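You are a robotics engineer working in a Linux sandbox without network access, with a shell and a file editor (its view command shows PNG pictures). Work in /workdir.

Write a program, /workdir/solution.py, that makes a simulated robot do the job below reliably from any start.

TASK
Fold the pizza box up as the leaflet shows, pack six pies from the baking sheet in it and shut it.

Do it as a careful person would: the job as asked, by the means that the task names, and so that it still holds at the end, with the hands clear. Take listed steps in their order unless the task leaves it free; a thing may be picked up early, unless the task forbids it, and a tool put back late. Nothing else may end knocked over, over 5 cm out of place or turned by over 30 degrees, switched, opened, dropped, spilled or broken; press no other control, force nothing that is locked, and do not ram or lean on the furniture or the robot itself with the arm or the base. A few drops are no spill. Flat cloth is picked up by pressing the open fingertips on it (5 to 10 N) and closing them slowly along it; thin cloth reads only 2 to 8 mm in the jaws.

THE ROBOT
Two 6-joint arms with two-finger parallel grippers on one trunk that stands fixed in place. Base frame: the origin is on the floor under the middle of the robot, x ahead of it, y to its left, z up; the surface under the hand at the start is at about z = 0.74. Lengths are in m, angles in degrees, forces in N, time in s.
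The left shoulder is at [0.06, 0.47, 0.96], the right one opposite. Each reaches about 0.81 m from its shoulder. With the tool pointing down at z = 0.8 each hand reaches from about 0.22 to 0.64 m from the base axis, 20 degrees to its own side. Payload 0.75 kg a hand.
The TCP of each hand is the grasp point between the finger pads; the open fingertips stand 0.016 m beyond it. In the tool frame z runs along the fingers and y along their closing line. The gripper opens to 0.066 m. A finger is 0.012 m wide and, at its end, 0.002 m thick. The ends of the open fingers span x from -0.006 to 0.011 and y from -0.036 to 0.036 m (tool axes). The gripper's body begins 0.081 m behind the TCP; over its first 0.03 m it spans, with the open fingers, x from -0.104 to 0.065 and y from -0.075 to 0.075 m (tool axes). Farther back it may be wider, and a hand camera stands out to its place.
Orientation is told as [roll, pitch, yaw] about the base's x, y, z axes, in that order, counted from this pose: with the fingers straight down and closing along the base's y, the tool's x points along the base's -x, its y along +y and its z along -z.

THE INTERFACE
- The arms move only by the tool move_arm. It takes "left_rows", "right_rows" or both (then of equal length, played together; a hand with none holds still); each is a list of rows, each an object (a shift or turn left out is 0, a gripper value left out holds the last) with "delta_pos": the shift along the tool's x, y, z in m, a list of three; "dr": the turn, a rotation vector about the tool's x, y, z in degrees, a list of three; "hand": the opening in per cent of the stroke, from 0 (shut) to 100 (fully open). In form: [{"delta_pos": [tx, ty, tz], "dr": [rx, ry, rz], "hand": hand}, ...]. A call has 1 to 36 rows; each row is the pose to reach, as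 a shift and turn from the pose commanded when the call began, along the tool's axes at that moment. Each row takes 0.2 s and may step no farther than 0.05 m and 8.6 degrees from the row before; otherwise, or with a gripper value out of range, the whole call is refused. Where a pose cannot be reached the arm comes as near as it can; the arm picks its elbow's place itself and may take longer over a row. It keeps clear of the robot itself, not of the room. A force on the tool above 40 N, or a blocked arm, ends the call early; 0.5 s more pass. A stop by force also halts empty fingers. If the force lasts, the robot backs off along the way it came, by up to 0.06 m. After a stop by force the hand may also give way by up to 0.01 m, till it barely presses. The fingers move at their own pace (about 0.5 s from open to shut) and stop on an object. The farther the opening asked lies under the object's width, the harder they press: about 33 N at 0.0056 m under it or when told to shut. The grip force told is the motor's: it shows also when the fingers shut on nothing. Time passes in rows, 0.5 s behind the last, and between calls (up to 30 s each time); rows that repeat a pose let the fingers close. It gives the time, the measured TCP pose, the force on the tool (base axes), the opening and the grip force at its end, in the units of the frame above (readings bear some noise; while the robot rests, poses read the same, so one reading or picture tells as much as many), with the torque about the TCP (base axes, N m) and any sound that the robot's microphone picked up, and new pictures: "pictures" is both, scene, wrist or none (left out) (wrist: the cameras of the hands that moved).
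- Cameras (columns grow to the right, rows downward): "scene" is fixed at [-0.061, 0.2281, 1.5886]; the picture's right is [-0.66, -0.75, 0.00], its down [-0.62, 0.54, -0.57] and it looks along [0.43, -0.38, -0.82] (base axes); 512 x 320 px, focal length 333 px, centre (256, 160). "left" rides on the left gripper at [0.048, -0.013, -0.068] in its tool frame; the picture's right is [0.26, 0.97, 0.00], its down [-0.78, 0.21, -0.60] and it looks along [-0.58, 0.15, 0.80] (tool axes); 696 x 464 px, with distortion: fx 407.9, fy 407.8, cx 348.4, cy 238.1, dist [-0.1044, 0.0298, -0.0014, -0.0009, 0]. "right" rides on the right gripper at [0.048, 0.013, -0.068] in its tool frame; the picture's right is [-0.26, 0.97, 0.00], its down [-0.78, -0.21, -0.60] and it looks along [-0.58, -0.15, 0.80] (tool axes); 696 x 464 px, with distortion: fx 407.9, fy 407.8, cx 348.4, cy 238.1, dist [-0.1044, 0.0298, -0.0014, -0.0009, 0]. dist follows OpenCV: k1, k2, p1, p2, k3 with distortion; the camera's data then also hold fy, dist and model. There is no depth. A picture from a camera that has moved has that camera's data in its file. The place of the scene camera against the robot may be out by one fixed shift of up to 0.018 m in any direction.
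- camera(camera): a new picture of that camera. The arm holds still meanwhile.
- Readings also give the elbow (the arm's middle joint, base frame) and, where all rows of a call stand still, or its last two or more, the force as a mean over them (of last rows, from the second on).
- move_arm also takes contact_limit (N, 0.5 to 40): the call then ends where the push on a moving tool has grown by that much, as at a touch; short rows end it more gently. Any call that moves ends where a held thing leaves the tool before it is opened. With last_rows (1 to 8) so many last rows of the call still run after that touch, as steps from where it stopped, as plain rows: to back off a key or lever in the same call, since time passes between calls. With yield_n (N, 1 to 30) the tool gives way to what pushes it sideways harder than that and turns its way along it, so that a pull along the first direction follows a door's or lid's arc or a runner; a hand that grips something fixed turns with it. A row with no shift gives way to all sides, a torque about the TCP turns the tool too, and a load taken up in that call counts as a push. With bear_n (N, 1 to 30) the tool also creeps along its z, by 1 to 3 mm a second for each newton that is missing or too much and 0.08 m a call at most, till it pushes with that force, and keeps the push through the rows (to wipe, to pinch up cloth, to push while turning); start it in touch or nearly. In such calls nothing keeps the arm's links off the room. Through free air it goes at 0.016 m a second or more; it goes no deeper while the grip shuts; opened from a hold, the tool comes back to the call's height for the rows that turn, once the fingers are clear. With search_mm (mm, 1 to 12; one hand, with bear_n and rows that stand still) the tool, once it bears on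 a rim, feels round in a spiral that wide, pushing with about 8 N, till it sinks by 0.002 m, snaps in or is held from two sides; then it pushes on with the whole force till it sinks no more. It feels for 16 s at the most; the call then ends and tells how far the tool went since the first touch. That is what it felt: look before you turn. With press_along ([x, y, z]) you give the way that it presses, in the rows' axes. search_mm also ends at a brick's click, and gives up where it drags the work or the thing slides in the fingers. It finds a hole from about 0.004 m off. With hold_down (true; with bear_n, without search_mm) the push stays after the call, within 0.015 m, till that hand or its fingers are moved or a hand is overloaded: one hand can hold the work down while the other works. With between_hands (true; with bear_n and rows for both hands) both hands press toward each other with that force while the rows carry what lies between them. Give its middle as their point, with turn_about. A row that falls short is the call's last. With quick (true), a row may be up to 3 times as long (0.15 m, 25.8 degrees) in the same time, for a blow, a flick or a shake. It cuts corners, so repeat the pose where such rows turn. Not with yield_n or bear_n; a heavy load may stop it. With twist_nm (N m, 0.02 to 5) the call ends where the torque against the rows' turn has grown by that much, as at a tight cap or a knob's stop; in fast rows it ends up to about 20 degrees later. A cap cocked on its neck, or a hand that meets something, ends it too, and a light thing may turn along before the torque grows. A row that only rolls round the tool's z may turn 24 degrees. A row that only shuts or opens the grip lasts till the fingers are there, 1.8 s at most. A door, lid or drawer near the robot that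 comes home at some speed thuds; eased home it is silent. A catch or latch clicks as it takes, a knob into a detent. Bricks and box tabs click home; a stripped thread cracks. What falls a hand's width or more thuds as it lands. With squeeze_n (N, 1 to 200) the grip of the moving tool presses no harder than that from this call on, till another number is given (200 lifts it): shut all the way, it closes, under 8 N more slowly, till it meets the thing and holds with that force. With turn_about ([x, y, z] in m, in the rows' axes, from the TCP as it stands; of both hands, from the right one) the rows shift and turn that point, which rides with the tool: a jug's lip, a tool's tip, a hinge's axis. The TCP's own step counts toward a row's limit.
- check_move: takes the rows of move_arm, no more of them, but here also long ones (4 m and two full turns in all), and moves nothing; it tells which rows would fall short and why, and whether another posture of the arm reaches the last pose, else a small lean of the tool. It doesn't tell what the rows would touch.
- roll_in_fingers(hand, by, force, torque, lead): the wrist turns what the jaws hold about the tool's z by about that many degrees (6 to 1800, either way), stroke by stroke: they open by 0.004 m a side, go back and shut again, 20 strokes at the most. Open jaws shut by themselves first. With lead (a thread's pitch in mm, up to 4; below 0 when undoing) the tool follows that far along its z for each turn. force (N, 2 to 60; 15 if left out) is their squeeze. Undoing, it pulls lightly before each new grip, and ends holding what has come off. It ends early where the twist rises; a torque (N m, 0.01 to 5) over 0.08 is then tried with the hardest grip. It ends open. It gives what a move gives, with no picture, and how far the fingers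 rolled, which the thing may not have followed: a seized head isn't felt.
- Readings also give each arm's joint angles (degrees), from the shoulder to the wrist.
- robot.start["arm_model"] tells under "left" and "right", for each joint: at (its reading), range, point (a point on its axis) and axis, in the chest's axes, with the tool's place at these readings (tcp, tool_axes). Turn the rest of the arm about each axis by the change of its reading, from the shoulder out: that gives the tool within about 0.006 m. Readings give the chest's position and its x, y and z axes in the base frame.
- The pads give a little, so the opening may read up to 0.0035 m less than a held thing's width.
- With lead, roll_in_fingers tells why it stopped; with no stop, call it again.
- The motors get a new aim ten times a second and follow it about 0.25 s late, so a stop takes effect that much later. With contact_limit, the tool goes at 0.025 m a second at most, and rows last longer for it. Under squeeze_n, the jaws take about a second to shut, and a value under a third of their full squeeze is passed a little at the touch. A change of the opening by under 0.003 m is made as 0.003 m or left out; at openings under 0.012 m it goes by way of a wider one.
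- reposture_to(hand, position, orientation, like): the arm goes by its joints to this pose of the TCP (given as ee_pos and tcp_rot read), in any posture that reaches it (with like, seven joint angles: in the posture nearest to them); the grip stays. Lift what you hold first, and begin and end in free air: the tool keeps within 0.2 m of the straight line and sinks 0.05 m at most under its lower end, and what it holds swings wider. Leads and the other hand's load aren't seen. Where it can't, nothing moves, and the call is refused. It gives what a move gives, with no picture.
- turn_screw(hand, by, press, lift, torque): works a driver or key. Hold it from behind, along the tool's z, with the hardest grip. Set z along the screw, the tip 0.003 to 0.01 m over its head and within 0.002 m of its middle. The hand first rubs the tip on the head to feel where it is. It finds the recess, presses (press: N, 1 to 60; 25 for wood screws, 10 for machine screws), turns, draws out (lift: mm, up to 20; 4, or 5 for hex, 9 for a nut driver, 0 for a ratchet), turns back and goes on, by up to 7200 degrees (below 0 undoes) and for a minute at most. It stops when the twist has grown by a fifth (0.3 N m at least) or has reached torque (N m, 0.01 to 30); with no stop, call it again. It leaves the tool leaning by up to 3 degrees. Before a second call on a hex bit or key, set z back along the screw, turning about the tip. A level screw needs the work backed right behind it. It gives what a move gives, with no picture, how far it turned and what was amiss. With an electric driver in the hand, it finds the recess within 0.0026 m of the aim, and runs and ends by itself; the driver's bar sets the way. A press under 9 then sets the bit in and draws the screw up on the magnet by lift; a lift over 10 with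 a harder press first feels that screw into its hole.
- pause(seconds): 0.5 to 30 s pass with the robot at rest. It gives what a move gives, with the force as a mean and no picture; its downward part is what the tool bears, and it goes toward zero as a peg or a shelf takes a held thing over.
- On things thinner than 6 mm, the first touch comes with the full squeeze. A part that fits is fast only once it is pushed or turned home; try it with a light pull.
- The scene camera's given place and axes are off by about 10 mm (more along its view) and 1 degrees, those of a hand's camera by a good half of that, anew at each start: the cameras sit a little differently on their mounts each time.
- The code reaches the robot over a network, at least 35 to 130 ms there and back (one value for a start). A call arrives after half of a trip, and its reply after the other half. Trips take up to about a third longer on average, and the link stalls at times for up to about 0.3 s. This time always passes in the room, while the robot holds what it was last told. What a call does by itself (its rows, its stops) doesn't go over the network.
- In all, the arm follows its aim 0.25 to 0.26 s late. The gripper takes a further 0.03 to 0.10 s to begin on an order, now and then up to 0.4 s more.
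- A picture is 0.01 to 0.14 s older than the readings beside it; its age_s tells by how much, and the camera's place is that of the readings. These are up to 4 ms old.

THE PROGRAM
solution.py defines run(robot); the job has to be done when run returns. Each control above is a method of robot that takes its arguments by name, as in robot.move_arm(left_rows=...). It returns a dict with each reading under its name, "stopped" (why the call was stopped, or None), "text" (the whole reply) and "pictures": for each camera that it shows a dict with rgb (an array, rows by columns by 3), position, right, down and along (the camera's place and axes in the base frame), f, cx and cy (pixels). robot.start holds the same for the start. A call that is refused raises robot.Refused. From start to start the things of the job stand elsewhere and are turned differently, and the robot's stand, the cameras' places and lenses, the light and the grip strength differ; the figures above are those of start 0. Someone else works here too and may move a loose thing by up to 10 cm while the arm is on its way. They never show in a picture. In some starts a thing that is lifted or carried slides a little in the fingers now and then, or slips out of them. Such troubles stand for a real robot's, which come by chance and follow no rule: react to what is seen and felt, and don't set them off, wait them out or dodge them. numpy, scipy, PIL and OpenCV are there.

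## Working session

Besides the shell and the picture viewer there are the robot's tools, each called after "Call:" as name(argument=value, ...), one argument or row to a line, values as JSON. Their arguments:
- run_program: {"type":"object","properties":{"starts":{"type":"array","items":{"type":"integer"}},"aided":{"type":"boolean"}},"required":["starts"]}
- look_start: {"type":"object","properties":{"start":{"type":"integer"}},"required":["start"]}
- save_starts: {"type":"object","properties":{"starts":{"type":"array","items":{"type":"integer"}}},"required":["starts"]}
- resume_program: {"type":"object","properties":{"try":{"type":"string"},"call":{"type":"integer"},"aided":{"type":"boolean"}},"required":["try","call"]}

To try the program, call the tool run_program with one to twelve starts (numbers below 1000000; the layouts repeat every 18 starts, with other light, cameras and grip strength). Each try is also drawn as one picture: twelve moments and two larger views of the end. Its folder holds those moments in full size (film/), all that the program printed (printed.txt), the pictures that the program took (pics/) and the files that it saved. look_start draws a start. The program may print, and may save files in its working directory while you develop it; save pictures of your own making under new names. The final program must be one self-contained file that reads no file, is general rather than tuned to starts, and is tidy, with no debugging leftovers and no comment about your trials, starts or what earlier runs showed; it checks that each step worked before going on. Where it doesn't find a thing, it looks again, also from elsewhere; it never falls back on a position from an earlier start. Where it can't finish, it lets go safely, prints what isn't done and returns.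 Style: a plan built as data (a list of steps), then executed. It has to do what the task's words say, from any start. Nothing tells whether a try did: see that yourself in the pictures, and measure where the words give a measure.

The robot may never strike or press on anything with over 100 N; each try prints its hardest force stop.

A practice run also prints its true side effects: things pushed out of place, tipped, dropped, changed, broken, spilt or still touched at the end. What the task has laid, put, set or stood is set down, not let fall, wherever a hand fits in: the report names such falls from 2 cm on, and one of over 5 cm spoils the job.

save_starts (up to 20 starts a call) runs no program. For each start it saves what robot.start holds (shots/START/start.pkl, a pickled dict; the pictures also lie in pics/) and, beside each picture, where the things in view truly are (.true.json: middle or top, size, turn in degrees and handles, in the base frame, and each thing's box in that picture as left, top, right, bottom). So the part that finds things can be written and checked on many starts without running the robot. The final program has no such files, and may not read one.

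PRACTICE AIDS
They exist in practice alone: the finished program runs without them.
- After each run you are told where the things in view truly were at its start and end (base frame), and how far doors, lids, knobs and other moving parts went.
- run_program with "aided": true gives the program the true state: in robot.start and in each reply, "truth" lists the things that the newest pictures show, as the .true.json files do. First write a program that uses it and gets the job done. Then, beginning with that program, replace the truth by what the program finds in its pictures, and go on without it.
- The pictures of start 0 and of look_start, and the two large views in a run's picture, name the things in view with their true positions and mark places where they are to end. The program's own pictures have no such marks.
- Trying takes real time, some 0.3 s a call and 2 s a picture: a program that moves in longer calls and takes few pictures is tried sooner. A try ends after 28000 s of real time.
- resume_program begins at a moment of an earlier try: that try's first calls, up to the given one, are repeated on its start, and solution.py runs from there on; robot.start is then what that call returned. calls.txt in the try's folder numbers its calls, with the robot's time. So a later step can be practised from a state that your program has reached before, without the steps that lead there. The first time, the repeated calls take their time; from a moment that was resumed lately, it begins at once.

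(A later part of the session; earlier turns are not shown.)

```bash
cd /workdir; cat src/b_box.py
```

```text
# ------------------------------------------------------------------ the box
# Box frame: on the table under the middle of the base, x to the far side, y to the front.

def mirrored(half):
    return half + [(-x, y) for x, y in half[::-1]]


def box_panels():
    """name: (parent, way outward, distance of the crease, outline in the flat blank)"""
    panels = {
        'base': (None, Y, 0, mirrored([(101.6, 106.6), (101.6, -106.6)])),
        'front': ('base', Y, 106.6, mirrored([(102, 157.7), (102, 106.6)])),
        'top': ('front', Y, 157.7, mirrored([(98, 164.6), (98, 157.7)])),
        'lip': ('top', Y, 164.6, mirrored([(95, 212), (98, 164.6)])),
        'back': ('base', -Y, 106.6, mirrored([(102, -106.6), (102, -157.3)])),
        'lid': ('back', -Y, 157.3, mirrored([(97, -157.3), (97, -360.2)])),
        'flap': ('lid', -Y, 360.2, mirrored([(92, -360.2), (81, -402.5)]))}
    side = [(101.6, 103.3), (152.5, 103.3), (152.5, -103.3), (101.6, -103.3)]
    ear = [(104.5, 161), (141.5, 161), (150.8, 141), (150.8, 103.3), (104.5, 103.3)]
    wing = [(97, -164), (115, -174), (129, -190), (140.5, -211), (140.5, -337.5), (97, -352.5)]
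    for name, s in (('far', 1), ('near', -1)):
        panels[name + ' side'] = ('base', s * X, 101.6, np.array(side) * [s, 1])
        panels[name + ' front ear'] = (name + ' side', Y, 103.3, np.array(ear) * [s, 1])
        panels[name + ' back ear'] = (name + ' side', -Y, 103.3, np.array(ear) * [s, -1])
        panels[name + ' wing'] = ('lid', s * X, 97, np.array(wing) * [s, 1])
    return panels


class Panel:
    """A stiff piece of the card, with points along its cut edges and along its crease."""

    def __init__(self, parent, out, at, outline):
        self.parent, self.out, self.at, self.axis = parent, out, at, np.cross(out, Z)
        corners = np.c_[outline, np.zeros(len(outline))]
        self.corners, self.length = corners, (corners @ out).max() - at
        ends = np.roll(corners, -1, 0)
        self.normals = unit(np.cross(ends - corners, Z))
        self.normals *= np.sign(((corners - corners.mean(0)) * self.normals).sum(1))[:, None]
        crease = (corners @ self.axis)[abs(corners @ out - at) < .1] if parent else [0]
        self.middle = out * at + self.axis * np.mean(crease)
        spots = np.arange(min(crease) + 8, max(crease) - 7, 11)[:, None] * self.axis + out * at
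        self.marks = spots + 1.5 * Z if self.length > 10 else []
        rim = [(a + (b - a) * t, n) for a, b, n in zip(corners, ends, self.normals)
               for t in np.linspace(0, 1, int(norm(b - a) / 7) + 1)[1:-1]]
        self.rim, self.outward = np.array(rim).transpose(1, 0, 2)

    def holds(self, points, margin=0.):
        return ((points @ self.normals.T - (self.corners * self.normals).sum(1)) < margin).all(-1)


PANELS = {name: Panel(*data) for name, data in box_panels().items()}
PANELS['base'].marks = np.array([(s * x, 99.8, .5) for s in (1, -1) for x in range(43, 70, 6)])     # the slots
RIM, BACKED, MARK, FOLD = range(4)      # a cut edge against the room, one against card, a dark line, an inner corner
PLACE = ['x', 'y', 'z', 'roll', 'pitch', 'yaw']
for _name, _panel in PANELS.items():
    _joined = np.any([other.holds(_panel.rim + .5 * _panel.outward) for other in PANELS.values()], 0)
    _panel.rim, _panel.outward = _panel.rim[~_joined], _panel.outward[~_joined]


def flat_box(x, y, yaw, z=740.):
    return dict(dict.fromkeys(PLACE + list(PANELS)[1:], 0.), x=x, y=y, z=z, yaw=yaw)


def box_pose(box):
    return pose(rot(Z, box['yaw']) @ rot(Y, box['pitch']) @ rot(X, box['roll']), (box['x'], box['y'], box['z']))


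def frames(box):
    """For each panel the map from the flat blank (z from the card's middle) to the room."""
    result = {'base': box_pose(box) @ shift(z=1.5)}
    for name, panel in PANELS.items():
        if panel.parent:
            R, point = rot(panel.axis, box[name]), panel.out * panel.at
            result[name] = result[panel.parent] @ pose(R, point - R @ point)
    return result


# ------------------------------------------------------------------ seeing

PIE_RADIUS, PIE_TOP = 24.5, 23.     # the top's height is counted from the table


def sample(image, pixels, order=1, outside=0.):
    return map_coordinates(image, [pixels[..., 1], pixels[..., 0]], order=order, cval=outside)


def finger_corners(width, height):
    """Corners of the two fingers, so far above their tips, in the hand's frame."""
    xs, ys = (-5 - .338 * height, 4.9 + .208 * height), (.09 * height, 1.9 + .426 * height)
    return np.array([[(x, s * (width / 2 + y), -height) for x in xs for y in ys] for s in (1, -1)])


def clipped(polygon, near=25.):
    """What lies in front of the camera of a polygon in its frame."""
    if polygon[:, 2].min() > near:
        return polygon
    result = []
    for a, b in zip(polygon, np.roll(polygon, -1, 0)):
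        if a[2] > near:
            result.append(a)
        if (a[2] > near) != (b[2] > near):
            result.append(a + (b - a) * (near - a[2]) / (b[2] - a[2]))
    return np.array(result)


class View:
    """A hand camera's picture without distortion, sorted into card, pie, background and hidden."""

    def __init__(self, arm, shot):
        self.arm, self.q, self.width = arm, arm.q.copy(), arm.width
        self.K = np.array([[shot['f'], 0, shot['cx']], [0, shot.get('fy', shot['f']), shot['cy']], [0, 0, 1.]])
        rgb = cv2.undistort(shot['rgb'], self.K, np.array(shot.get('dist', np.zeros(5)), float))
        self.rgb = rgb.astype(np.float32)
        self.grey = self.rgb.mean(2)
        soft = cv2.GaussianBlur(self.rgb, (0, 0), 1.)
        bright = soft.max(2)
        grain = cv2.blur(abs(self.grey - cv2.GaussianBlur(self.grey, (0, 0), 3)), (15, 15))
        table = ((grain > .03 * (cv2.blur(self.grey, (15, 15)) + 30)) & (bright > 60)
                 & (soft[..., 0] - soft[..., 2] < .2 * (soft[..., 0] + soft[..., 2] + 20)))
        if table.mean() > .08:
            arm.white = np.median(soft[table], 0) / np.median(soft[table], 0).mean()
        R, G, B = np.moveaxis(soft / arm.white, 2, 0).astype(np.float32)
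        self.brown = np.minimum(G - B, .75 * (R - B))
        self.tint = tint = self.brown / (G + B + 20)
        self.pie = cv2.morphologyEx(((tint > .3) & (R > G)).astype(np.uint8), cv2.MORPH_OPEN, np.ones((5, 5)))
        self.card = (tint > .062) & (R > G) & (bright > 35)
        level = np.median(bright[self.card]) if self.card.sum() > 100 else 150
        dark = ((bright < .42 * level) & (tint < .085)).astype(np.uint8)
        self.fingers = np.zeros_like(dark)
        for finger in np.concatenate([finger_corners(self.width, h) for h in (0, 55)], 1):
            outline = cv2.convexHull(self.pixels(carry(inv(arm.mount), finger)).astype(np.int32))
            cv2.fillConvexPoly(self.fingers, outline, 1)
        self.hidden = cv2.dilate(cv2.morphologyEx(dark, cv2.MORPH_OPEN, np.ones((15, 15))) | self.pie | self.fingers, np.ones((9, 9)))
        votes = np.where(self.hidden, 0, np.where(self.card, 1., -1.)).astype(np.float32)
        self.votes = cv2.resize(votes, None, fx=.25, fy=.25, interpolation=cv2.INTER_AREA)
        self.locate()

    def locate(self):
        self.pose = self.arm.forward(self.q + self.arm.offsets) @ self.arm.mount
        self.back = inv(self.pose)

    def pixels(self, points):
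        return (points / np.maximum(points[..., 2:], 1)) @ self.K[:2].T

    def project(self, points):
        return self.pixels(carry(self.back, points))

    def pies(self, height):
        """The middles of the pies whose tops lie at that height, the clearest first."""
        spots = np.stack(np.meshgrid(np.arange(120., 760), np.arange(-620., 480), [height]), -1)[:, :, 0]
        glossy = cv2.dilate(self.pie, np.ones((41, 41))) & (self.rgb[..., 0] > .85 * cv2.dilate(self.rgb[..., 0] * self.pie, np.ones((41, 41))))
        votes = np.clip((self.tint - np.where(glossy, .17, .27)) / .05, -1, 1) * (cv2.dilate(self.fingers, np.ones((5, 5))) == 0)
        votes = sample(votes, self.project(spots)) * (norm(spots - self.pose[:3, 3], axis=-1) < 3 * (self.pose[2, 3] - height))
        radius = np.hypot(*np.mgrid[-31:32, -31:32])
        kernel = np.clip(PIE_RADIUS - radius, -1, 1) * (radius < 31)
        score, found = cv2.filter2D(votes, -1, kernel / abs(kernel).sum()), []
        while score.max() > .55:
            found.append(spots.reshape(-1, 3)[score.argmax(), :2])
            score[norm(spots[..., :2] - found[-1], axis=-1) < 40] = 0
        return found

    def overlap(self, box):
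        """How well the box's silhouette covers the card in the picture: 1 at best."""
        mask = np.zeros(self.votes.shape, np.uint8)
        for name, F in frames(box).items():
            polygon = clipped(carry(self.back @ F, PANELS[name].corners))
            if len(polygon):
                cv2.fillConvexPoly(mask, np.round(self.pixels(polygon) * 4 - 6).astype(np.int32), 1, shift=4)
        return self.votes[mask > 0].sum() / (self.votes.clip(0).sum() + 1)

    def edges(self, box):
        """The box's lines in view: their panels, points in the blank, pixels, normals and kinds."""
        F, eye, parts = frames(box), self.pose[:3, 3], []
        for name, panel in PANELS.items():
            spot = carry(inv(F[name]), eye)
            face = np.sign(spot[2]) * np.where(((spot - panel.rim) * panel.outward).sum(1, keepdims=True) > 0, -1.5, 1.5)
            parts.append((name, panel.rim + face * Z, panel.outward, panel.outward * 3 + 2 * face * Z, RIM))
            if spot[2] > 0 and len(panel.marks):
                across = np.tile(panel.out, (len(panel.marks), 1))
                if name == 'base' or abs(box[name]) < 20 and name != 'lip':
                    parts.append((name, panel.marks, across, across, MARK))
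                elif 20 <= box[name] < 110 and spot[2] > 50 and carry(inv(F[panel.parent]), eye)[2] > 50:
                    parts.append((name, panel.marks + (across + .7 * Z) * box[name] / 65, across, across, FOLD))
        names, kinds = (np.concatenate([[part[k]] * len(part[1]) for part in parts]) for k in (0, 4))
        flat = np.vstack([part[1] for part in parts])
        points = np.vstack([carry(F[part[0]], part[1]) for part in parts])
        ways = np.vstack([np.cross(part[2], Z) @ F[part[0]][:3, :3].T for part in parts])
        across = unit(np.cross(ways, points - eye))
        across *= np.sign((np.vstack([part[3] @ F[part[0]][:3, :3].T for part in parts]) * across).sum(1))[:, None]
        seen = carry(self.back, points)[:, 2] > 40
        for name, panel in PANELS.items():
            start, end = carry(inv(F[name]), eye), carry(inv(F[name]), points + 2.5 * across)
            t = start[2] / np.where(start[2] == end[:, 2], 1e-9, start[2] - end[:, 2])
            hit = (t > 0) & panel.holds(start + (end - start) * t[:, None], 1.) & (names != name)
            seen &= ~(hit & (t < 1))
            kinds[hit & (kinds == RIM)] = BACKED
        pixels = self.project(points)
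        normals = unit(self.project(points + ways) - pixels)[:, ::-1] * [1, -1]
        normals *= np.sign(((self.project(points + across) - pixels) * normals).sum(1, keepdims=True))
        seen &= sample(self.hidden, pixels, 0, 1) == 0
        return names[seen], flat[seen], pixels[seen], normals[seen], kinds[seen]

    def matches(self, box, reach):
        """Pair the box's lines with lines in the picture within so many pixels of them."""
        names, flat, pixels, normals, kinds = self.edges(box)
        steps = np.arange(-reach - 4, reach + 4.1, .5)
        spots = (pixels[:, None, None] + steps[:, None, None] * normals[:, None, None]
                 + np.arange(-3, 4, 2)[:, None] * (normals[:, ::-1] * [1, -1])[:, None, None])
        free = sample(self.hidden, spots[:, :, 1], 0, 1) == 0
        brown, grey = sample(self.brown, spots).mean(2), np.log(sample(self.grey, spots).mean(2) + 10)
        fall = -gaussian_filter1d(brown, 2.5, axis=1, order=1) / (brown.max(1, keepdims=True, initial=0) + 8)
        ridge = gaussian_filter1d(grey, 4, axis=1, order=2)
        step = abs(gaussian_filter1d(grey, 3, axis=1, order=1))
        signal = np.select([kinds[:, None] == kind for kind in (RIM, MARK, FOLD)], [fall / .03, ridge / .0012, step / .012])
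        signal = np.where(minimum_filter1d(free, 13, axis=1), signal, 0)
        rows, best = np.arange(len(pixels)), signal[:, 7:-7].argmax(1) + 7
        before, peak, after = (signal[rows, best + k] for k in (-1, 0, 1))
        sought = (kinds != BACKED) & free[:, len(steps) // 2 - 8:len(steps) // 2 + 9].all(1)
        found = sought & (peak > 1) & (peak >= before) & (peak >= after) & (np.minimum(before, after) > 0)
        off = steps[best] + .25 * (before - after) / np.minimum(before + after - 2 * peak, -1e-9)
        return names[found], flat[found], (pixels + off[:, None] * normals)[found], normals[found], sought.sum()


def climb(views, box, spread, fine=.06):
    """Shift and bend the box, within about spread, till its silhouette covers the card best."""
    def score(b):
        return sum(view.overlap(b) for view in views) - 2e-4 * sum(((b[k] - box[k]) / s) ** 2 for k, s in spread.items())
    best, top, step = box, score(box), 1.
    while step > fine:
        before = top
        for key, size in spread.items():
            for sign in (1, -1):
                trial = dict(best, **{key: best[key] + sign * step * size})
                value = score(trial)
                if value > top:
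                    best, top = trial, value
                    break
        step *= 1 if top > before + 1e-4 else .5
    return best


def fit(views, box, prior, spread, reaches=(12, 6, 3, 3)):
    """Lay the box's edges on those in the pictures. Gives the box, the share that fits and the covariance."""
    keys, sizes = list(spread), np.array(list(spread.values()))
    middle = np.array([prior[k] for k in keys])
    for reach in reaches:
        pairs = [view.matches(box, reach) for view in views]

        def misses(values):
            F, result = frames(dict(box, **dict(zip(keys, values)))), []
            for view, (names, flat, pixels, normals, _) in zip(views, pairs):
                points = flat.copy()
                for name in set(names):
                    points[names == name] = carry(F[name], flat[names == name])
                result.append(((view.project(points) - pixels) * normals).sum(1))
            return np.concatenate(result)

        def residuals(values):
            scale = max(reach / 4, .8)
            far = misses(values) / scale
            return np.r_[np.sign(far) * np.sqrt(np.log1p(far ** 2)) * .7, (values - middle) / sizes]

        result = least_squares(residuals, [box[k] for k in keys], x_scale=sizes, max_nfev=12)
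        box = dict(box, **dict(zip(keys, result.x)))
    share = (abs(misses(result.x)) < 1.8).sum() / (sum(pair[4] for pair in pairs) + 5)
    return box, share, inv(result.jac.T @ result.jac)


def search(view, box, xs, ys, yaws):
    """The places on a grid where the box covers the card best."""
    trials = [dict(box, x=x, y=y, yaw=yaw) for x in xs for y in ys for yaw in yaws]
    return sorted(trials, key=view.overlap)[:-4:-1]
```

```bash
cd /workdir; sed -n 1,400p src/d_job.py
```

```text
# ------------------------------------------------------------------ the job

ON_TABLE = dict(z=1.5, roll=.3, pitch=.3)
CREASES = {     # where a flap is pinched along its crease, and the way the camera looks meanwhile
    'far side': (-70, Y), 'near side': (70, Y), 'top': (0, X), 'front': (0, X), 'flap': (0, X),
    'far wing': (25, -Y), 'near wing': (-40, -Y)}
PINCHES = {     # the force of that pinch, the pull inward, and how far the flap lags; a hard pinch breaks the top's other crease
    'top': (5.5, 5, 8), 'front': (16, 5, 0), 'flap': (15, 7, -6)}

ROLL = [    # the inner fingertip out from the front crease and its height, the opening, and the push
    [(-24, 63, 60, 1), (-49, 56, 60, 3), (-49, 47, 60, 9), (-48, 39, 58, 9)],
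    [(-48, 36, 44, 6), (-64, 28, 38, 5), (-60, 18, 31, 3)]]

SWEEPS = {      # the resting fingertip's place; the jaws' bearing and opening going in and coming back; the ear's angle after it
    'in': ((88.5, 86), [(47, 66), (30, 52), (0, 34), (-43, 20), (-43, 8)], [(-43, 50)], 72),
    'square': ((45, 66), [(26, 66), (14, 48), (14, 36), (30, 22), (46, 20)], [(30, 24), (16, 46)], 90)}

LIFT = [    # angles of the back wall, the lid and its flap, and how long they are held
    (30, 0, 85, 0), (60, 0, 75, 0), (90, 6, 58, 10), (50, 20, 70, 0), (30, 68, 58, 8), (26, 24, 95, 0), (22, 20, 114, 1)]

SHUT = [    # angles of the back wall and the lid, the fingertip's place across and along the lid, and the hand's swing about it
    (15, 15, -70, 165, 0), (25, 22, -70, 165, 0), (40, 28, -75, 150, 0), (60, 42, -85, 120, 0), (68, 50, -87, 95, 0),
    (68, 50, -87, 95, 42), (68, 50, -46, 95, 42), (76, 57, -46, 92, 42), (82, 64, -46, 88, 42), (82, 64, -78, 88, 42)]
BEHIND_LID = hand_at(400, -560, 1050, -60)
HIGH_UP = [(340, -400, 1090, 90, 20), (280, -200, 1050, 0, 20)]

SLOTS = [(-57, -39), (57, -39), (0, -60), (57, 41), (-57, 41), (0, 19)]     # the pies' places in the box
RELAYS = [np.array([x, y]) for x in range(340, 450, 20) for y in range(-90, 60, 20)]
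PIE_VIEWS = [('left', (340, 260, 1090, -90, 20)), ('left', (280, 20, 1040, 0, 5)), ('left', (280, 260, 1090, -90, 5)),
             ('right', HIGH_UP[0]), ('right', HIGH_UP[1]), ('right', (280, -100, 1090, -45, 5))]
PIE_GRIP, PIE_SQUEEZE = 10, 4      # the fingertips' height above the table, and their force
TILTS = {'right': (0, 16, -14), 'left': (0, 12, 22, 30, 37, -12)}
PALM = [(x, s * y, -97) for x, y in ((61, 20), (25, 75), (-25, 75), (-108, 20)) for s in (1, -1)]
PLANK = [160, 833]                  # how far forward and how high the robot's body reaches


def astride(C, sign, inset, height, lean, width=STROKE):
    """The hand with one fingertip so far short of C's origin, and the other one out along C's x."""
    return C @ shift(-inset, 0, height) @ turn(Y, -lean) @ shift(width / 2) @ turn(Z, 90 * sign) @ DOWN


class Job:
    def __init__(self, robot):
        self.robot, self.left, self.right = robot, Arm(robot, 'left'), Arm(robot, 'right')
        self.box = self.table = self.station = self.play = self.grasp = None

    # -------------------------------------------------------------- looking

    def survey(self):
        """Find the blank, and with it how the arms and their cameras truly stand."""
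        self.left.swing(PARK['left'])
        for _ in range(3):
            series = []
            for arm in (self.right, self.left):
                series.append([])
                for place in SURVEY[arm.side]:
                    arm.swing(hand_at(*place))
                    series[-1].append(View(arm, arm.shoot()))
                arm.swing(ASIDE[arm.side])
            self.box = calibrate(series)
            if self.box:
                self.table = self.box['z']
                return
        raise Trouble('the blank was not found')

    def locate(self, views, hinges):
        """Fit the box to the pictures, starting from what is known. Gives the share of its lines that fit, and the box."""
        known = dict(self.box, z=self.table, roll=0, pitch=0)
        hinges = {**{name: 8 for name in list(PANELS)[1:] if abs(known[name]) > 8}, **hinges}
        spread, results = dict(x=10, y=10, yaw=3, **hinges), []
        rough = climb(views, known, spread)
        for start in [known, rough] + [climb(views, dict(rough, x=rough['x'] + x, y=rough['y'] + y), dict(spread, x=1, y=1))
                                       for x, y in ((0, 8), (0, -8), (8, 0), (-8, 0))]:
            box, share, _ = fit(views, start, start, dict(spread, **ON_TABLE))
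            results.append((share + 2 * np.mean([view.overlap(box) for view in views]), share, box))
        _, share, box = max(results, key=lambda result: result[0])
        return share, dict(box, **{name: max(box[name], 0.) for name in hinges if not name.endswith(' ear')})

    def look(self, place, hinges={}):
        """Bring the box's place and its angles up to date with a picture from place(), a pose that follows the box."""
        for sought in range(3):
            self.right.swing(place())
            view = View(self.right, self.right.shoot())
            share, box = self.locate([view], hinges)
            report(self, view, box, share, hinges)     # DEV
            if apart(box_pose(box), self.level())[0] < 20 and (share > .5 or sought):
                self.box = box
                return view
            if self.find_box(hinges) > .7 and sought:
                return view
        raise Trouble('the box is not found')

    def find_box(self, hinges):
        """Seek the box all round its last place, with pictures from high up. Gives the share of its lines that fit."""
        views, known = [], dict(self.box, z=self.table, roll=0, pitch=0)
        for place in HIGH_UP:
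            self.right.swing(hand_at(*place))
            views.append(View(self.right, self.right.shoot()))
        steps = np.arange(-125, 126, 25)
        starts = search(views[0], known, known['x'] + steps, known['y'] + steps, known['yaw'] + np.arange(-40, 41, 10))
        self.box = max((climb(views, start, dict(x=20, y=20, yaw=8, **hinges)) for start in starts),
                       key=lambda box: sum(view.overlap(box) for view in views))
        share, self.box = self.locate(views, hinges)
        report(self, views[-1], self.box, share, hinges)     # DEV
        return share

    def level(self):
        return box_pose(dict(self.box, z=self.table, roll=0, pitch=0))

    def overview(self, end, hinges={}):
        """Look along the box toward its front (end 1) or its back (-1)."""
        return self.look(lambda: self.level() @ hand_at(0, -20 * end, 165, 90 * end), hinges)

    def crease(self, name, along=0.):
        """A frame on the table under a crease of a panel lying flat: x points out over the flap."""
        panel = PANELS[name]
        F = frames(dict(self.box, z=self.table, roll=0, pitch=0))[panel.parent]
        out = F[:3, :3] @ panel.out
        return shift(*carry(F, panel.middle + along * panel.axis - 1.5 * Z)) @ turn(Z, np.degrees(np.arctan2(out[1], out[0])))

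    def edge(self, name):
        """How far out and how high the end of a flap stands from its crease."""
        if name == 'front':
            return self.profile(name, 'top', 1.5) + [1.5, -1.5]
        end = 'lip' if name == 'top' else name
        return self.profile(name, end, PANELS[end].length, 0) - [0, 1.5]

    def profile(self, crease, name, along, face=-1.5, **angles):
        """How far out from a crease and how high a point of a panel is, so far along its outer face."""
        panel, F = PANELS[name], frames(dict(self.box, z=self.table, roll=0, pitch=0, **angles))[name]
        return carry(inv(self.crease(crease)) @ F, panel.middle + panel.out * along + face * Z)[[0, 2]]

    # -------------------------------------------------------------- folding with one hand

    def over(self, name, height, lean=0., inset=7., width=STROKE):
        """The right hand open above a flap, one fingertip inside the crease; and which finger that is."""
        along, way = CREASES[name]
        C = self.crease(name, along)
        sign = np.sign(C[:3, 1] @ box_pose(self.box)[:3, :3] @ way)
        return astride(C, sign, inset, height, lean, width), sign

    def inspect(self, name):
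        """Look at a flap from above; from inside its crease if it is steep, so that its edge shows against the table."""
        inset = 105 if self.box[name] > 65 and name != 'top' else 7
        self.look(lambda: self.over(name, 125, 0, inset)[0], {name: 4})

    def bent(self, name, angle, held=False):
        """Note that a crease has been bent that far: it keeps about six tenths of it."""
        self.box[name] = max(self.box[name], .6 * angle - 9 * (not held))

    def pry(self, name):
        """Hold the card down inside the crease, pinch the flap's end lightly, and roll the hand over the fingertip."""
        arm, C, sign = self.right, self.crease(name), self.over(name, 0)[1]
        (out, high), axis, inward, start = self.edge(name), C[:3, 1], -C[:3, 0], self.box[name]
        low = high < 6 or start < 28 and name not in ('top', 'front')
        lean, roll = -1.7 * low, min(52, 86 - start)
        squeeze, pull, give = PINCHES.get(name, (16.5, 9, -6))
        slow, lead = variant(self, name, start)     # DEV
        clear = max(4 + np.hypot(out, high * low), self.profile(name, 'lip', 47)[0] - 3 if name == 'front' else 0)
        inset = min(12, STROKE - clear)
        width, shut = inset + clear, inset + out - 18
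        arm.travel([self.over(name, height, lean, inset - aside, width)[0]
                    for height, aside in ((110, 5), (60, 5), (22, 2))], width)
        arm.settle(self.over(name, 6, lean, inset, width)[0], width, step=8, within=1.5)
        arm.press(21, 3 * inward)
        going = arm.bear(21, [(shift(*(clear - out) / 2 * min(t, 1) * inward), shut) for t in 2 * ramp(8)], 3 * inward, squeeze_n=5.5)
        show(self, name, 'close')     # DEV
        if going and low:       # down to the table, where the outer fingertip has the whole edge to hold
            dip = np.degrees(((arm.finger(-sign) - arm.finger(sign))[2] + 3.3) / arm.width)
            going = arm.bear(21, [(about(arm.finger(sign), axis, max(dip, 0)), None)] * 3, 5 * inward, squeeze_n=4)
        marks = [mark for mark in (0, 3, 6, 9, 12, 15, 19, 24, 30, 37, 44) if mark < roll - 3] + [roll]
        for before, after in zip(marks, marks[1:]):
            drag = inward * (1.2 * (before > 18) if name == 'top' else lead * (pull > 5 and start < 20 and after < 35))
            steps = [(shift(*drag * (t if lead < 1 else min(2 * t, 1))) @ about(arm.finger(sign), axis, (before - after) * t), None)
                     for t in ramp(slow + (after > 24))]
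            limit = squeeze + 1.5 - 11.5 * np.sin(np.radians(before)) if before else 8.5     # leaning adds to the pinch
            if not (going and arm.bear(22, steps, (pull if start < 20 else 5) * inward, squeeze_n=max(min(squeeze, limit), 5.5))):
                break
            if VERBOSE > 100: show(self, name, 'r')     # DEV
            if arm.width < shut + 2 and start < 12:
                self.box[name] = max(start, .6 * (start + before) - 9)
                break
            self.bent(name, start + after - give)
        else:
            arm.read(self.robot.pause(seconds=10))
            self.bent(name, start + roll - give, True)
        show(self, name, 'roll')     # DEV
        self.let_go(C, sign)

    def let_go(self, C, sign):
        """Open the jaws and right the hand while the flap springs back, then leave inward and upward."""
        arm = self.right
        lean = np.degrees(np.arcsin(arm.pose[:3, 2] @ C[:3, 0]))
        arm.bear(10, [(shift(*-2 * sign * arm.pose[:3, 1]), arm.width + 3.5)] * 4)
        arm.pivot(10, sign, C[:3, 1], max(lean - 12, 0), min(arm.width + 26, STROKE))
        arm.ease([(shift(*(10 * Z - 3 * C[:3, 0]) * t), None) for t in ramp(3)])
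        arm.rise(100)

    def overbend(self, name, goal):
        """Hold the card down well inside the crease, and push the flap over with the other finger."""
        arm, C, sign = self.right, self.crease(name), self.over(name, 0)[1]
        out, lean = self.edge(name)[0], 42
        inset = min(STROKE - out - 5, norm(self.edge(name)) * (.86 if name == 'top' else 1.06))
        width = min(inset + out + 8, STROKE)
        angle = min(goal, 105 + 60 * inset / norm(self.edge(name)))     # as far as the finger has a lever
        arm.travel([self.over(name, height, 0, inset, width)[0] for height in (100, 60, 22)], width)
        arm.settle(self.over(name, 6, 2, inset, width)[0], width, step=8)
        arm.press(17)
        show(self, name, 'press')     # DEV
        arm.pivot(17, sign, -C[:3, 1], 10, inset + 6)
        arm.pivot(17, sign, -C[:3, 1], lean - 12)
        show(self, name, 'lean')     # DEV
        for _ in range(5):
            out, _, high = carry(inv(C), arm.finger(-sign)) - 1.5 * Z
            slant = np.radians(180 - min(angle + 8, goal) - 9 * (name == 'top'))
            gap = (out * np.sin(slant) + high * np.cos(slant) - 1.5) / np.sin(slant + np.radians(lean))
            if gap < 1.5 or arm.width < 9:
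                break
            arm.pivot(17, sign, Z, 0, max(arm.width - np.clip(gap, 3.2, 13), 6))
            show(self, name, 'over')     # DEV
        arm.read(self.robot.pause(seconds=12))
        self.bent(name, angle, True)
        arm.pivot(17, sign, Z, 0, inset + 12)
        arm.pivot(17, sign, C[:3, 1], lean - 8)
        show(self, name, 'back')     # DEV
        arm.ease([(shift(z=8 * t), None) for t in ramp(3)])
        arm.rise(90)

    def raise_flap(self, name, rest, goal=None):
        """Bend a flap up from flat, and on to the goal if there is one, till it springs back no farther than to rest."""
        bends = 0
        for _ in range(16):
            self.inspect(name)
            if self.box[name] > rest - 2 * max(bends - 1, 0):
                return
            if self.fetch_box():
                self.inspect(name)
            if goal is None or self.box[name] < 41:
                self.pry(name)
            else:
                self.overbend(name, goal + 3 * max(bends - 1, 0))
                bends += 1
        raise Trouble(f'the {name} does not stay up')

    def gripping(self, name, point, lift=0., way=Y):
        """The right hand coming down on a standing panel, its fingertips at a point of it."""
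        F = frames(self.box)[name]
        across = F[:3, 2]
        down = unit(across * across[2] - Z)
        T = pose(np.c_[np.cross(across, down), across, down], carry(F, point) - lift * down)
        return T if T[:3, 0] @ way < 0 else T @ turn(Z, 180)

    def take_side(self, name, along, height):
        """Take a side between the fingers so high above its crease, and set it upright as they close."""
        arm, spot = self.right, np.sign(PANELS[name].middle[0]) * (PANELS[name].at + height) * X + along * Y
        out, self.box[name] = 9 * self.crease(name)[:3, 0], 94
        arm.swing(shift(*out) @ self.gripping(name, spot, 90))
        arm.travel([shift(*out) @ self.gripping(name, spot, lift) for lift in (70, 0)], 44)
        arm.travel([self.gripping(name, spot)] * 4, 0, squeeze_n=200)
        show(self, name, 'take')     # DEV
        self.box[name] = 88

    def leave_side(self):
        self.right.nudge([(shift(), 26)] * 3)
        self.right.rise(70)

    def slide_blank(self, motion):
        """Slide the card over the table under two fingertips."""
        arm, spot = self.right, self.level() @ hand_at(-20, -60, 0, 90)
        arm.swing(shift(z=90) @ spot)
        arm.travel([shift(z=height) @ spot for height in (40, 6)], STROKE, step=12)
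        arm.press(12)
        far, turned = apart(spot, motion @ spot)
        count = int(np.clip(max(far / 5, turned), 4, 36))
        pull = 5 * unit((motion @ spot - spot)[:3, 3])
        arm.bear(12, [(between(spot, motion @ spot, t) @ inv(spot), None) for t in ramp(count)], pull)
        show(self, 'far side', 'slide')     # DEV
        arm.ease([(shift(z=12 * t), None) for t in ramp(3)])
        arm.rise(90)

    def move_box(self, place, play):
        """Set the box at that place, unless it stands there; by its far side once that is up."""
        self.station, self.play = dict(zip(('x', 'y', 'yaw'), place)), play
        for _ in range(5):
            self.look(lambda: self.level() @ hand_at(50, -60, 125, 90))
            motion = box_pose(dict(self.box, **self.station)) @ inv(box_pose(self.box))
            far, turned = apart(motion @ self.level(), self.level())
            flat = max(self.box['far side'], self.box['near side']) < 70
            if far < 12 + 10 * flat and turned < 3.5 + 3 * flat:
                return
            if flat:
                self.slide_blank(motion)
            else:
                self.take_side('far side', -40, 25)
                self.right.travel([motion @ self.right.pose], step=15, angle=3)
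                self.leave_side()
            self.box.update(self.station)
        raise Trouble('the box does not move to its place')

    def fetch_box(self):
        """Bring the box back if it has strayed from where it is worked on. True if it had."""
        strayed = (abs(np.array([self.box[key] for key in self.station]) - list(self.station.values())) > self.play).any()
        if strayed:
            self.move_box(self.station.values(), self.play)
        return strayed

    def fold_ear(self, name, sweep):
        """Hold the base down with one fingertip, and sweep the ear in with the other finger."""
        arm, (x, y), path, back, due = self.right, *SWEEPS[sweep]
        sx, sy = np.sign(PANELS[name].middle[:2])
        self.overview(sy)
        for _ in range(3):
            if self.fetch_box():
                self.overview(sy)
            C = self.level() @ shift(x * sx - 1.5, y * sy) @ turn(Z, 90 * sy - path[0][0] * sx * sy)
            arm.travel([astride(C, -sy, 0, height, 4) for height in (110, 55, 22)], STROKE)
            arm.settle(astride(C, -sy, 0, 6, 4), STROKE, step=8)
            arm.press(19)
            show(self, name, 'press')     # DEV
            for (before, _), (after, width) in zip(path + back, path[1:] + back):
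                arm.pivot(19, -sy, sx * sy * Z, before - after, width)
                show(self, name, 'turn')     # DEV
                if (after, width) == path[-1]:
                    arm.read(self.robot.pause(seconds=10))
            inward = self.level()[:3, :3] @ [-sx * max(x - 68, 0), -3 * sy, 0]     # clear of the side, which would cling
            arm.ease([(shift(z=12 * t), None) for t in ramp(3)] + [(shift(*12 * Z + inward * t), None) for t in ramp(3)])
            arm.rise(100)
            self.box[name] = due
            self.overview(sy, {name: 8})
            if self.box[name] > due - 15:
                return
        raise Trouble(f'the {name} does not stay in')

    def roll_over(self):
        """Draw the front wall upright by its inner wall, and press that down over the ears."""
        arm = self.right

        def follow(before, stops, further):
            for after in np.array(stops) - [further, 0, 0, 0]:
                path = [before + (after - before) * t for t in ramp(8)]
                path = [(astride(C, sign, -out, high, 0, width), width, -force * Z) for out, high, width, force in path]
                if not arm.follow(path, step=4, squeeze_n=200) and after[1] < 30:
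                    arm.follow(path[-1:], step=4, squeeze_n=200)
                show(self, 'front', 'roll')     # DEV
                before = after
            return before

        for attempt in range(3):
            for name in ('far side', 'near side'):
                self.take_side(name, 40, 18)
                self.leave_side()
            self.inspect('front')
            C, sign = self.crease('front'), self.over('front', 0)[1]
            here = np.array([self.profile('front', 'lip', 17)[0] + 12, 65, 60, 0])
            arm.travel([astride(C, sign, -here[0] - 6, 115, 0, 60)], 60)
            arm.settle(astride(C, sign, -here[0], 65, 0, 60))
            for further in (0, 9, 18):      # where the box has slid along, the fingertip has too short a lever
                here = follow(here, [(-40, 57, 60, 2)] + ROLL[0][1:] if further else ROLL[0], further)
                height = arm.pose[2, 3] - self.table
                if height < 47:
                    break
            if height < 47 or attempt == 2:
                follow(here, ROLL[1], further)
                return
            arm.rise(80, STROKE)

    def lock_front(self):
        """Pinch the inner wall against the front wall, and rock the hand till the tabs have clicked into their slots."""
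        arm, C = self.right, self.crease('front')
        arm.clicks = 0

        def rock(change, lift, width, count, **options):
            tips = arm.pose[:3, 3]
            arm.nudge([(shift(z=lift * t) @ about(tips, C[:3, 1], -change * t), width) for t in ramp(count)], **options)
            show(self, 'front', 'rock')     # DEV

        for height in (20, 14, 24, 14, 18):
            arm.nudge([(shift(), 0)] * 5, squeeze_n=200)
            show(self, 'front', 'shut')     # DEV
            if arm.width < 4.5:
                break
            for change in (6, 6, -6, -6, -6, -5, 5, 6):      # the tabs scrape over the base
                if arm.width > 12:
                    rock(change, 0, 0, 3)
            for squeeze in (11, 18, 7):
                for change, lift in ((0, 0), (5, -1.5), (5, -1.5), (-10, 0)):
                    if arm.width < 12 and arm.clicks < 2:
                        rock(change, lift, 0, 5, squeeze_n=squeeze)
            arm.nudge([(shift(), width) for width in (16, 20, 24, 28, 32)], squeeze_n=200)
            rock(-np.degrees(np.arcsin(arm.pose[:3, 2] @ C[:3, 0])), self.table + height - arm.pose[2, 3], None, 4)
            if arm.clicks:
                self.box.update(front=90, top=81, lip=98)
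                self.box['x'], self.box['y'] = carry(self.level(), [0, carry(inv(self.level()), arm.pose[:3, 3])[1] - 103, 0])[:2]
                return arm.rise(90)
        arm.nudge([(shift(*-20 * t * C[:3, 0]), 32 + 34 * t) for t in ramp(5)], squeeze_n=200)
        self.box.update(front=48, top=75, lip=35)
        raise Trouble('the tabs of the front wall have not clicked home')
```

```bash
cd /workdir; sed -n 401,720p src/d_job.py
```

```text
    def close_front(self):
        self.raise_flap('front', 50)
        self.roll_over()
        self.lock_front()

    # -------------------------------------------------------------- the lid

    def hold_box(self):
        """The left hand takes the near side, so that the box stays down."""
        arm, B = self.left, self.level()
        for tilt in range(46, 60, 3):
            T = B @ hand_at(-101.6, 52, 39, -90, -tilt)
            q = arm.posture(T)
            if q is not None and q[2] > 36:
                break
        arm.swing(shift(z=70) @ T @ shift(z=-40))
        arm.travel([shift(z=20) @ T @ shift(z=-40)], 40)
        arm.settle(T, 40, step=12)
        arm.travel([T] * 4, 0, squeeze_n=200)
        arm.press(17)
        print('   hold', tilt, carry(inv(B), arm.pose[:3, 3]), arm.width, arm.force)     # DEV

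    def free_box(self):
        arm = self.left
        arm.bear(3, [STILL] * 5)
        back = -arm.pose[:3, 2]
        arm.ease([(shift(), 30)] * 3 + [(shift(*(back * 60 + Z * 40) * t), None) for t in ramp(4)])
        arm.rise(60)
        arm.swing(PARK['left'])

    def lift_lid(self):
        """Lift the lid by its flap, and bend first the back wall's crease and then the lid's."""
        arm, spot = self.right, (45, -372, 0)
        before = np.array([self.box['back'], self.box['lid'], 92.])
        self.box['flap'] = 92
        above, T = (self.gripping('flap', spot, lift, X) for lift in (80, 0))
        arm.swing(above)
        arm.travel([above], 44)
        arm.settle(T, 44)
        arm.travel([T] * 6, 0, squeeze_n=14)
        held = inv(frames(self.box)['flap']) @ shift(*-2 * self.level()[:3, 1]) @ T
        for *angles, wait in LIFT:
            path = [dict(self.box, **dict(zip(('back', 'lid', 'flap'), before + (angles - before) * t))) for t in ramp(10)]
            if not arm.travel([frames(box)['flap'] @ held for box in path], step=12, angle=3) and arm.width < .8:
                break
            if wait:
                arm.read(self.robot.pause(seconds=wait))
            before = np.array(angles)
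            lidshow(self, angles)     # DEV
        arm.travel([arm.goal] * 3, 32, squeeze_n=200)
        arm.travel([shift(z=10) @ arm.goal @ shift(z=-85)], step=10)
        arm.rise(90)
        self.box.update(back=19, lid=25, flap=100)
        lidshow(self, 'free')     # DEV

    def raise_back(self):
        """Break the creases of the back wall and of the lid, which then stays half open."""
        for _ in range(3):
            self.inspect('flap')
            self.hold_box()
            self.lift_lid()
            self.free_box()
            self.look_inside()
            if self.box['back'] > 11 and self.box['lid'] > 8:
                return
        raise Trouble('the back wall does not stay up')

    def look_inside(self):
        return self.look(lambda: self.level() @ hand_at(-80, 20, 220, 0, 10), {'back': 8, 'lid': 8})

    def on_lid(self, back, lid, x, along, swing):
        """The open hand with one fingertip on the lid's outside, swung about it so far toward the near wing."""
        F, lean = frames(dict(self.box, back=back, lid=lid))['lid'], np.clip(132 - back - lid, 4, 50)
        under = np.sin(np.radians(max(105 - back - lid - lean, 0))) * (203 - along)
        hand = self.level()[:3, :3] @ rot(X, lean) @ rot(-Y, .35 * swing) @ rot(Z, 90 - swing) @ DOWN[:3, :3]
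        return pose(hand, carry(F, [x, -157.3 - along, -4 - under])) @ shift(y=STROKE / 2)

    def swing_lid(self):
        """Bring the lid over with one fingertip, and fold the near wing in with the other finger as it comes to the wall."""
        arm, stops = self.right, np.array(SHUT, float)
        arm.swing(PARK['right'])
        arm.swing(BEHIND_LID)
        arm.swing(self.on_lid(*stops[0]) @ shift(z=-90))
        for before, after in zip(stops[[0, *range(len(stops) - 1)]], stops):
            arm.follow([(self.on_lid(*before + (after - before) * t), STROKE, None) for t in ramp(6)], step=10, angle=4, squeeze_n=200)
            lidshow(self, after)     # DEV

    def lower_lid(self):
        arm = self.right
        arm.travel([shift(z=-38) @ arm.goal], step=5)
        for force in (4, 8):
            arm.bear(force, [STILL] * 6)
        lidshow(self, 'down')     # DEV
        arm.ease([(shift(z=10 * t), None) for t in ramp(5)])
        arm.rise(100)
        self.box.update({'back': 87, 'lid': 83, 'flap': 92, 'near wing': 90, 'far wing': 90})

    def press_lid(self):
        """Press the lid home at its front edge, and see that it stays there with its wings and flap inside."""
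        arm, height = self.right, np.inf
        for _ in range(4):
            view = self.overview(1, {'lid': 8})
            if height < 56 and self.box['back'] + self.box['lid'] > 168:
                break
            spot = self.level() @ hand_at(0, 70, 0)
            arm.swing(shift(z=130) @ spot)
            arm.travel([shift(z=100) @ spot], 0)
            arm.travel([shift(z=58) @ spot], step=5)
            arm.press(6)
            height = arm.pose[2, 3] - self.table
            lidshow(self, 'press')     # DEV
            arm.ease([(shift(z=12 * t), None) for t in ramp(12)])
            arm.rise(70)
            self.box.update(back=90, lid=90)
        else:
            raise Trouble('the lid does not stay down')
        for name in ('near wing', 'far wing', 'flap'):
            print('   out?', name, view.overlap(dict(self.box, **{name: 15})) - view.overlap(self.box))     # DEV
            if view.overlap(dict(self.box, **{name: 15})) > view.overlap(self.box) + .01:
                raise Trouble(f'the {name} is left outside')

    # -------------------------------------------------------------- the pies

    def stance(self, arm, spot, tilt, others=()):
        """A way for a hand that leans so far to hold a pie at a spot, clear of other pies and of the robot's body; or None."""
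        bearing = np.degrees(np.arctan2(*(spot - arm.points[0, :2])[::-1]))
        for off in (0, 25, -25, 50, -50, 75, -75):
            T = hand_at(*spot, self.table + PIE_GRIP, bearing + off, -tilt)
            fingers = carry(T, [(0, 38, -12), (0, -38, -12)])[:, :2]
            clear = (norm(np.maximum(carry(T, PALM)[:, ::2] - PLANK, 0), axis=1).min() > 32
                     and all(norm(fingers - pie, axis=1).min() > 38 for pie in others if norm(pie - spot) > 30)
                     and not any(self.in_box(finger, 114) for finger in fingers))
            if clear and all((q := arm.posture(shift(z=lift) @ T)) is not None and q[2] > 34 for lift in (0, 75)):
                return T

    def tilt_for(self, arm, spots, others=()):
        """The least lean with which a hand can carry a pie level between these spots, or None."""
        return next((tilt for tilt in TILTS[arm.side]
                     if all(self.stance(arm, spot, tilt, others) is not None for spot in spots)), None)

    def in_box(self, spot, reach=100):
        return abs(carry(inv(self.level()), [*spot, 0])[:2]).max() < reach

    def find_pies(self, count):
        """Look from one place after another till so many pies have been seen outside the box."""
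        pies = []
        for side, place in PIE_VIEWS:
            arm = getattr(self, side)
            arm.swing(hand_at(*place))
            for pie in View(arm, arm.shoot()).pies(self.table + PIE_TOP):
                if not self.in_box(pie) and all(norm(pie - other) > 35 for other in pies):
                    pies.append(pie)
            arm.swing(PARK[side])
            if len(pies) >= count:
                break
        pieshow(self, arm, pies)     # DEV
        return sorted(pies, key=lambda pie: norm(pie - self.right.points[0, :2]))

    def take_pie(self, arm, spot, tilt, others):
        """Lift the pie that lies at about that spot. False if it is not there or does not stay in the hand."""
        T = self.stance(arm, spot, tilt, others)
        arm.swing(shift(z=75) @ T)
        for _ in range(3):
            arm.travel([shift(z=50) @ T], STROKE)
            seen = sorted(View(arm, arm.shoot()).pies(self.table + PIE_TOP), key=lambda pie: norm(pie - T[:2, 3]))
            pieshow(self, arm, seen[:1])     # DEV
            if not seen or norm(seen[0] - spot) > 16:
                return False
            off = seen[0] - T[:2, 3]
            T = shift(*off) @ T
            if norm(off) < 9:
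                break
        arm.settle(shift(z=26) @ T, step=12)
        arm.settle(T, step=8)
        arm.nudge([(shift(), 0)] * 8, squeeze_n=PIE_SQUEEZE)
        pieshow(self, arm, 'grip')     # DEV
        self.grasp = arm.pose[2, 3] - self.table
        if arm.width > 30 and arm.travel([shift(z=45) @ T], step=12) and arm.width > 30:
            return True
        arm.rise(40, STROKE, squeeze_n=200)
        return False

    def put_pie(self, arm, T, over):
        """Carry the pie, so far above the table, to T, and set it down there. False if it is lost on the way."""
        low = shift(z=self.table + self.grasp + 1.5 - T[2, 3]) @ T
        here = shift(z=low[2, 3] + over - arm.goal[2, 3]) @ arm.goal
        held = (arm.travel([between(here, shift(z=over) @ low, .15), shift(z=over) @ low], step=20)
                and arm.settle(shift(z=28) @ low, step=12) and arm.settle(low, step=8))
        pieshow(self, arm, 'put')     # DEV
        arm.nudge([(shift(), 59)] * 5, squeeze_n=200)
        arm.rise(80)
        return held

    def relay(self, pie, spots, others):
        """The left hand sets a pie where the right one reaches it. Gives that spot, or None."""
        for spot in spots:
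            tilt = self.tilt_for(self.left, [pie, spot], others)
            if tilt is not None and self.tilt_for(self.right, [spot], others) is not None:
                self.right.swing(PARK['right'])
                done = (self.take_pie(self.left, pie, tilt, others)
                        and self.put_pie(self.left, self.stance(self.left, spot, tilt, others), 42))
                self.left.swing(PARK['left'])
                return spot if done else None
        raise Trouble('a pie is out of reach')

    def packed(self):
        """Where pies lie in the box, in its own frame."""
        pies = [pie for pie in self.look_inside().pies(self.table + PIE_TOP) if self.in_box(pie)]
        pieshow(self, self.right, pies)     # DEV
        return [carry(inv(self.level()), [*pie, 0])[:2] for pie in pies]

    def free_slot(self, inside):
        """The next place in the box with room for a pie and the fingers; any other if a stray pie is in the way."""
        def room(slot):
            return min([1] + [max(norm((other - slot) / [52, 66]), abs(other - slot)[0] / 50) for other in inside])
        return max(SLOTS + [(x, y) for y in range(-60, 51, 10) for x in range(-63, 64, 9)], key=room)

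    def pack(self):
        """Bring the pies into the box one by one, and count them there."""
        waiting, sheet, vacated = [], [], []
        for _ in range(18):
            inside = self.packed()
            if len(inside) >= 6:
                return
            if not waiting:
                self.right.swing(PARK['right'])
                waiting = self.find_pies(6 - len(inside))
                sheet += waiting
                vacated = [spot for spot in vacated if all(norm(spot - pie) > 70 for pie in waiting)]
                if not waiting:
                    continue
            pie = waiting.pop(0)
            if self.tilt_for(self.right, [pie], waiting) is None:
                room = lambda spot: min(norm(spot - sheet, axis=1).min() - 64, carry(inv(self.level()), [*spot, 0])[1] - 108)
                pie = self.relay(pie, vacated + sorted(RELAYS, key=room, reverse=True), waiting)
            else:
                vacated.append(pie)
            slot = self.free_slot(inside)
            tilt = pie is not None and self.tilt_for(self.right, [pie], waiting)
            if pie is None or not (self.take_pie(self.right, pie, tilt, waiting)
                                   and self.put_pie(self.right, self.level() @ hand_at(*slot, 0, 0, -tilt), 68)):
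                waiting = []
        raise Trouble('not all six pies are in the box')

    # -------------------------------------------------------------- the plan

    def withdraw(self):
        """Open both hands and take them up and out of the way."""
        for arm in (self.right, self.left):
            with suppress(Trouble, self.robot.Refused):
                if apart(arm.pose, PARK[arm.side])[0] > 40:
                    arm.nudge([(shift(), arm.width + 25)] * 3, squeeze_n=200)
                    arm.rise(np.clip(930 - arm.pose[2, 3], 1, 120))
                    arm.swing(PARK[arm.side])

    def do(self, step, *details):
        """Carry out a step. One that begins with a look of its own gets a second go."""
        try:
            getattr(self, step)(*details)
        except (Trouble, self.robot.Refused) as trouble:
            print('   again:', trouble)     # DEV
            if step not in ('raise_flap', 'move_box', 'fold_ear', 'close_front', 'raise_back', 'pack', 'press_lid'):
                raise
            self.withdraw()
            self.find_box({})
            if step != 'press_lid':
                self.fetch_box()
            getattr(self, step)(*details)


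# Where the box stands for the work (x, y, yaw), and how far it may stray from there
FLAT, WALLS = ((368, -300, -2), (60, 45, 10)), ((398, -320, 1), (23, 45, 10))
WING, PACKING = ((415, -320, 2), (23, 45, 10)), ((400, -235, 0), (23, 45, 10))

PLAN = [
    ('survey',),
    ('move_box', *FLAT),
    ('raise_flap', 'far side', 87, 153),
    ('move_box', *WALLS),
    ('raise_flap', 'near side', 87, 153),
    ('fold_ear', 'far back ear', 'in'),
    ('fold_ear', 'near back ear', 'in'),
    ('fold_ear', 'far front ear', 'in'),
    ('fold_ear', 'near front ear', 'in'),
    ('move_box', *WALLS),
    ('raise_flap', 'top', 65, 120),
    ('close_front',),
    ('move_box', *WALLS),
    ('raise_flap', 'far wing', 95, 168),
    ('move_box', *WING),
    ('raise_flap', 'near wing', 51),
    ('move_box', *PACKING),
    ('raise_flap', 'flap', 97, 173),
    ('fold_ear', 'far back ear', 'square'),
    ('fold_ear', 'near back ear', 'square'),
    ('move_box', *PACKING),
    ('raise_back',),
    ('pack',),
    ('move_box', *PACKING),
    ('hold_box',),
    ('swing_lid',),
    ('free_box',),
    ('lower_lid',),
    ('press_lid',),
    ('withdraw',)]


def run(robot):
    job = Job(robot)
    for index, step in enumerate(PLAN):
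        try:
            job.do(*step)
        except Exception as trouble:
            job.withdraw()
            print(f'Stopped: {trouble}. Not done:', ', '.join(' '.join(map(str, rest[:2])) for rest in PLAN[index:]))
            return
    print('The box is folded, packed and shut.')
```

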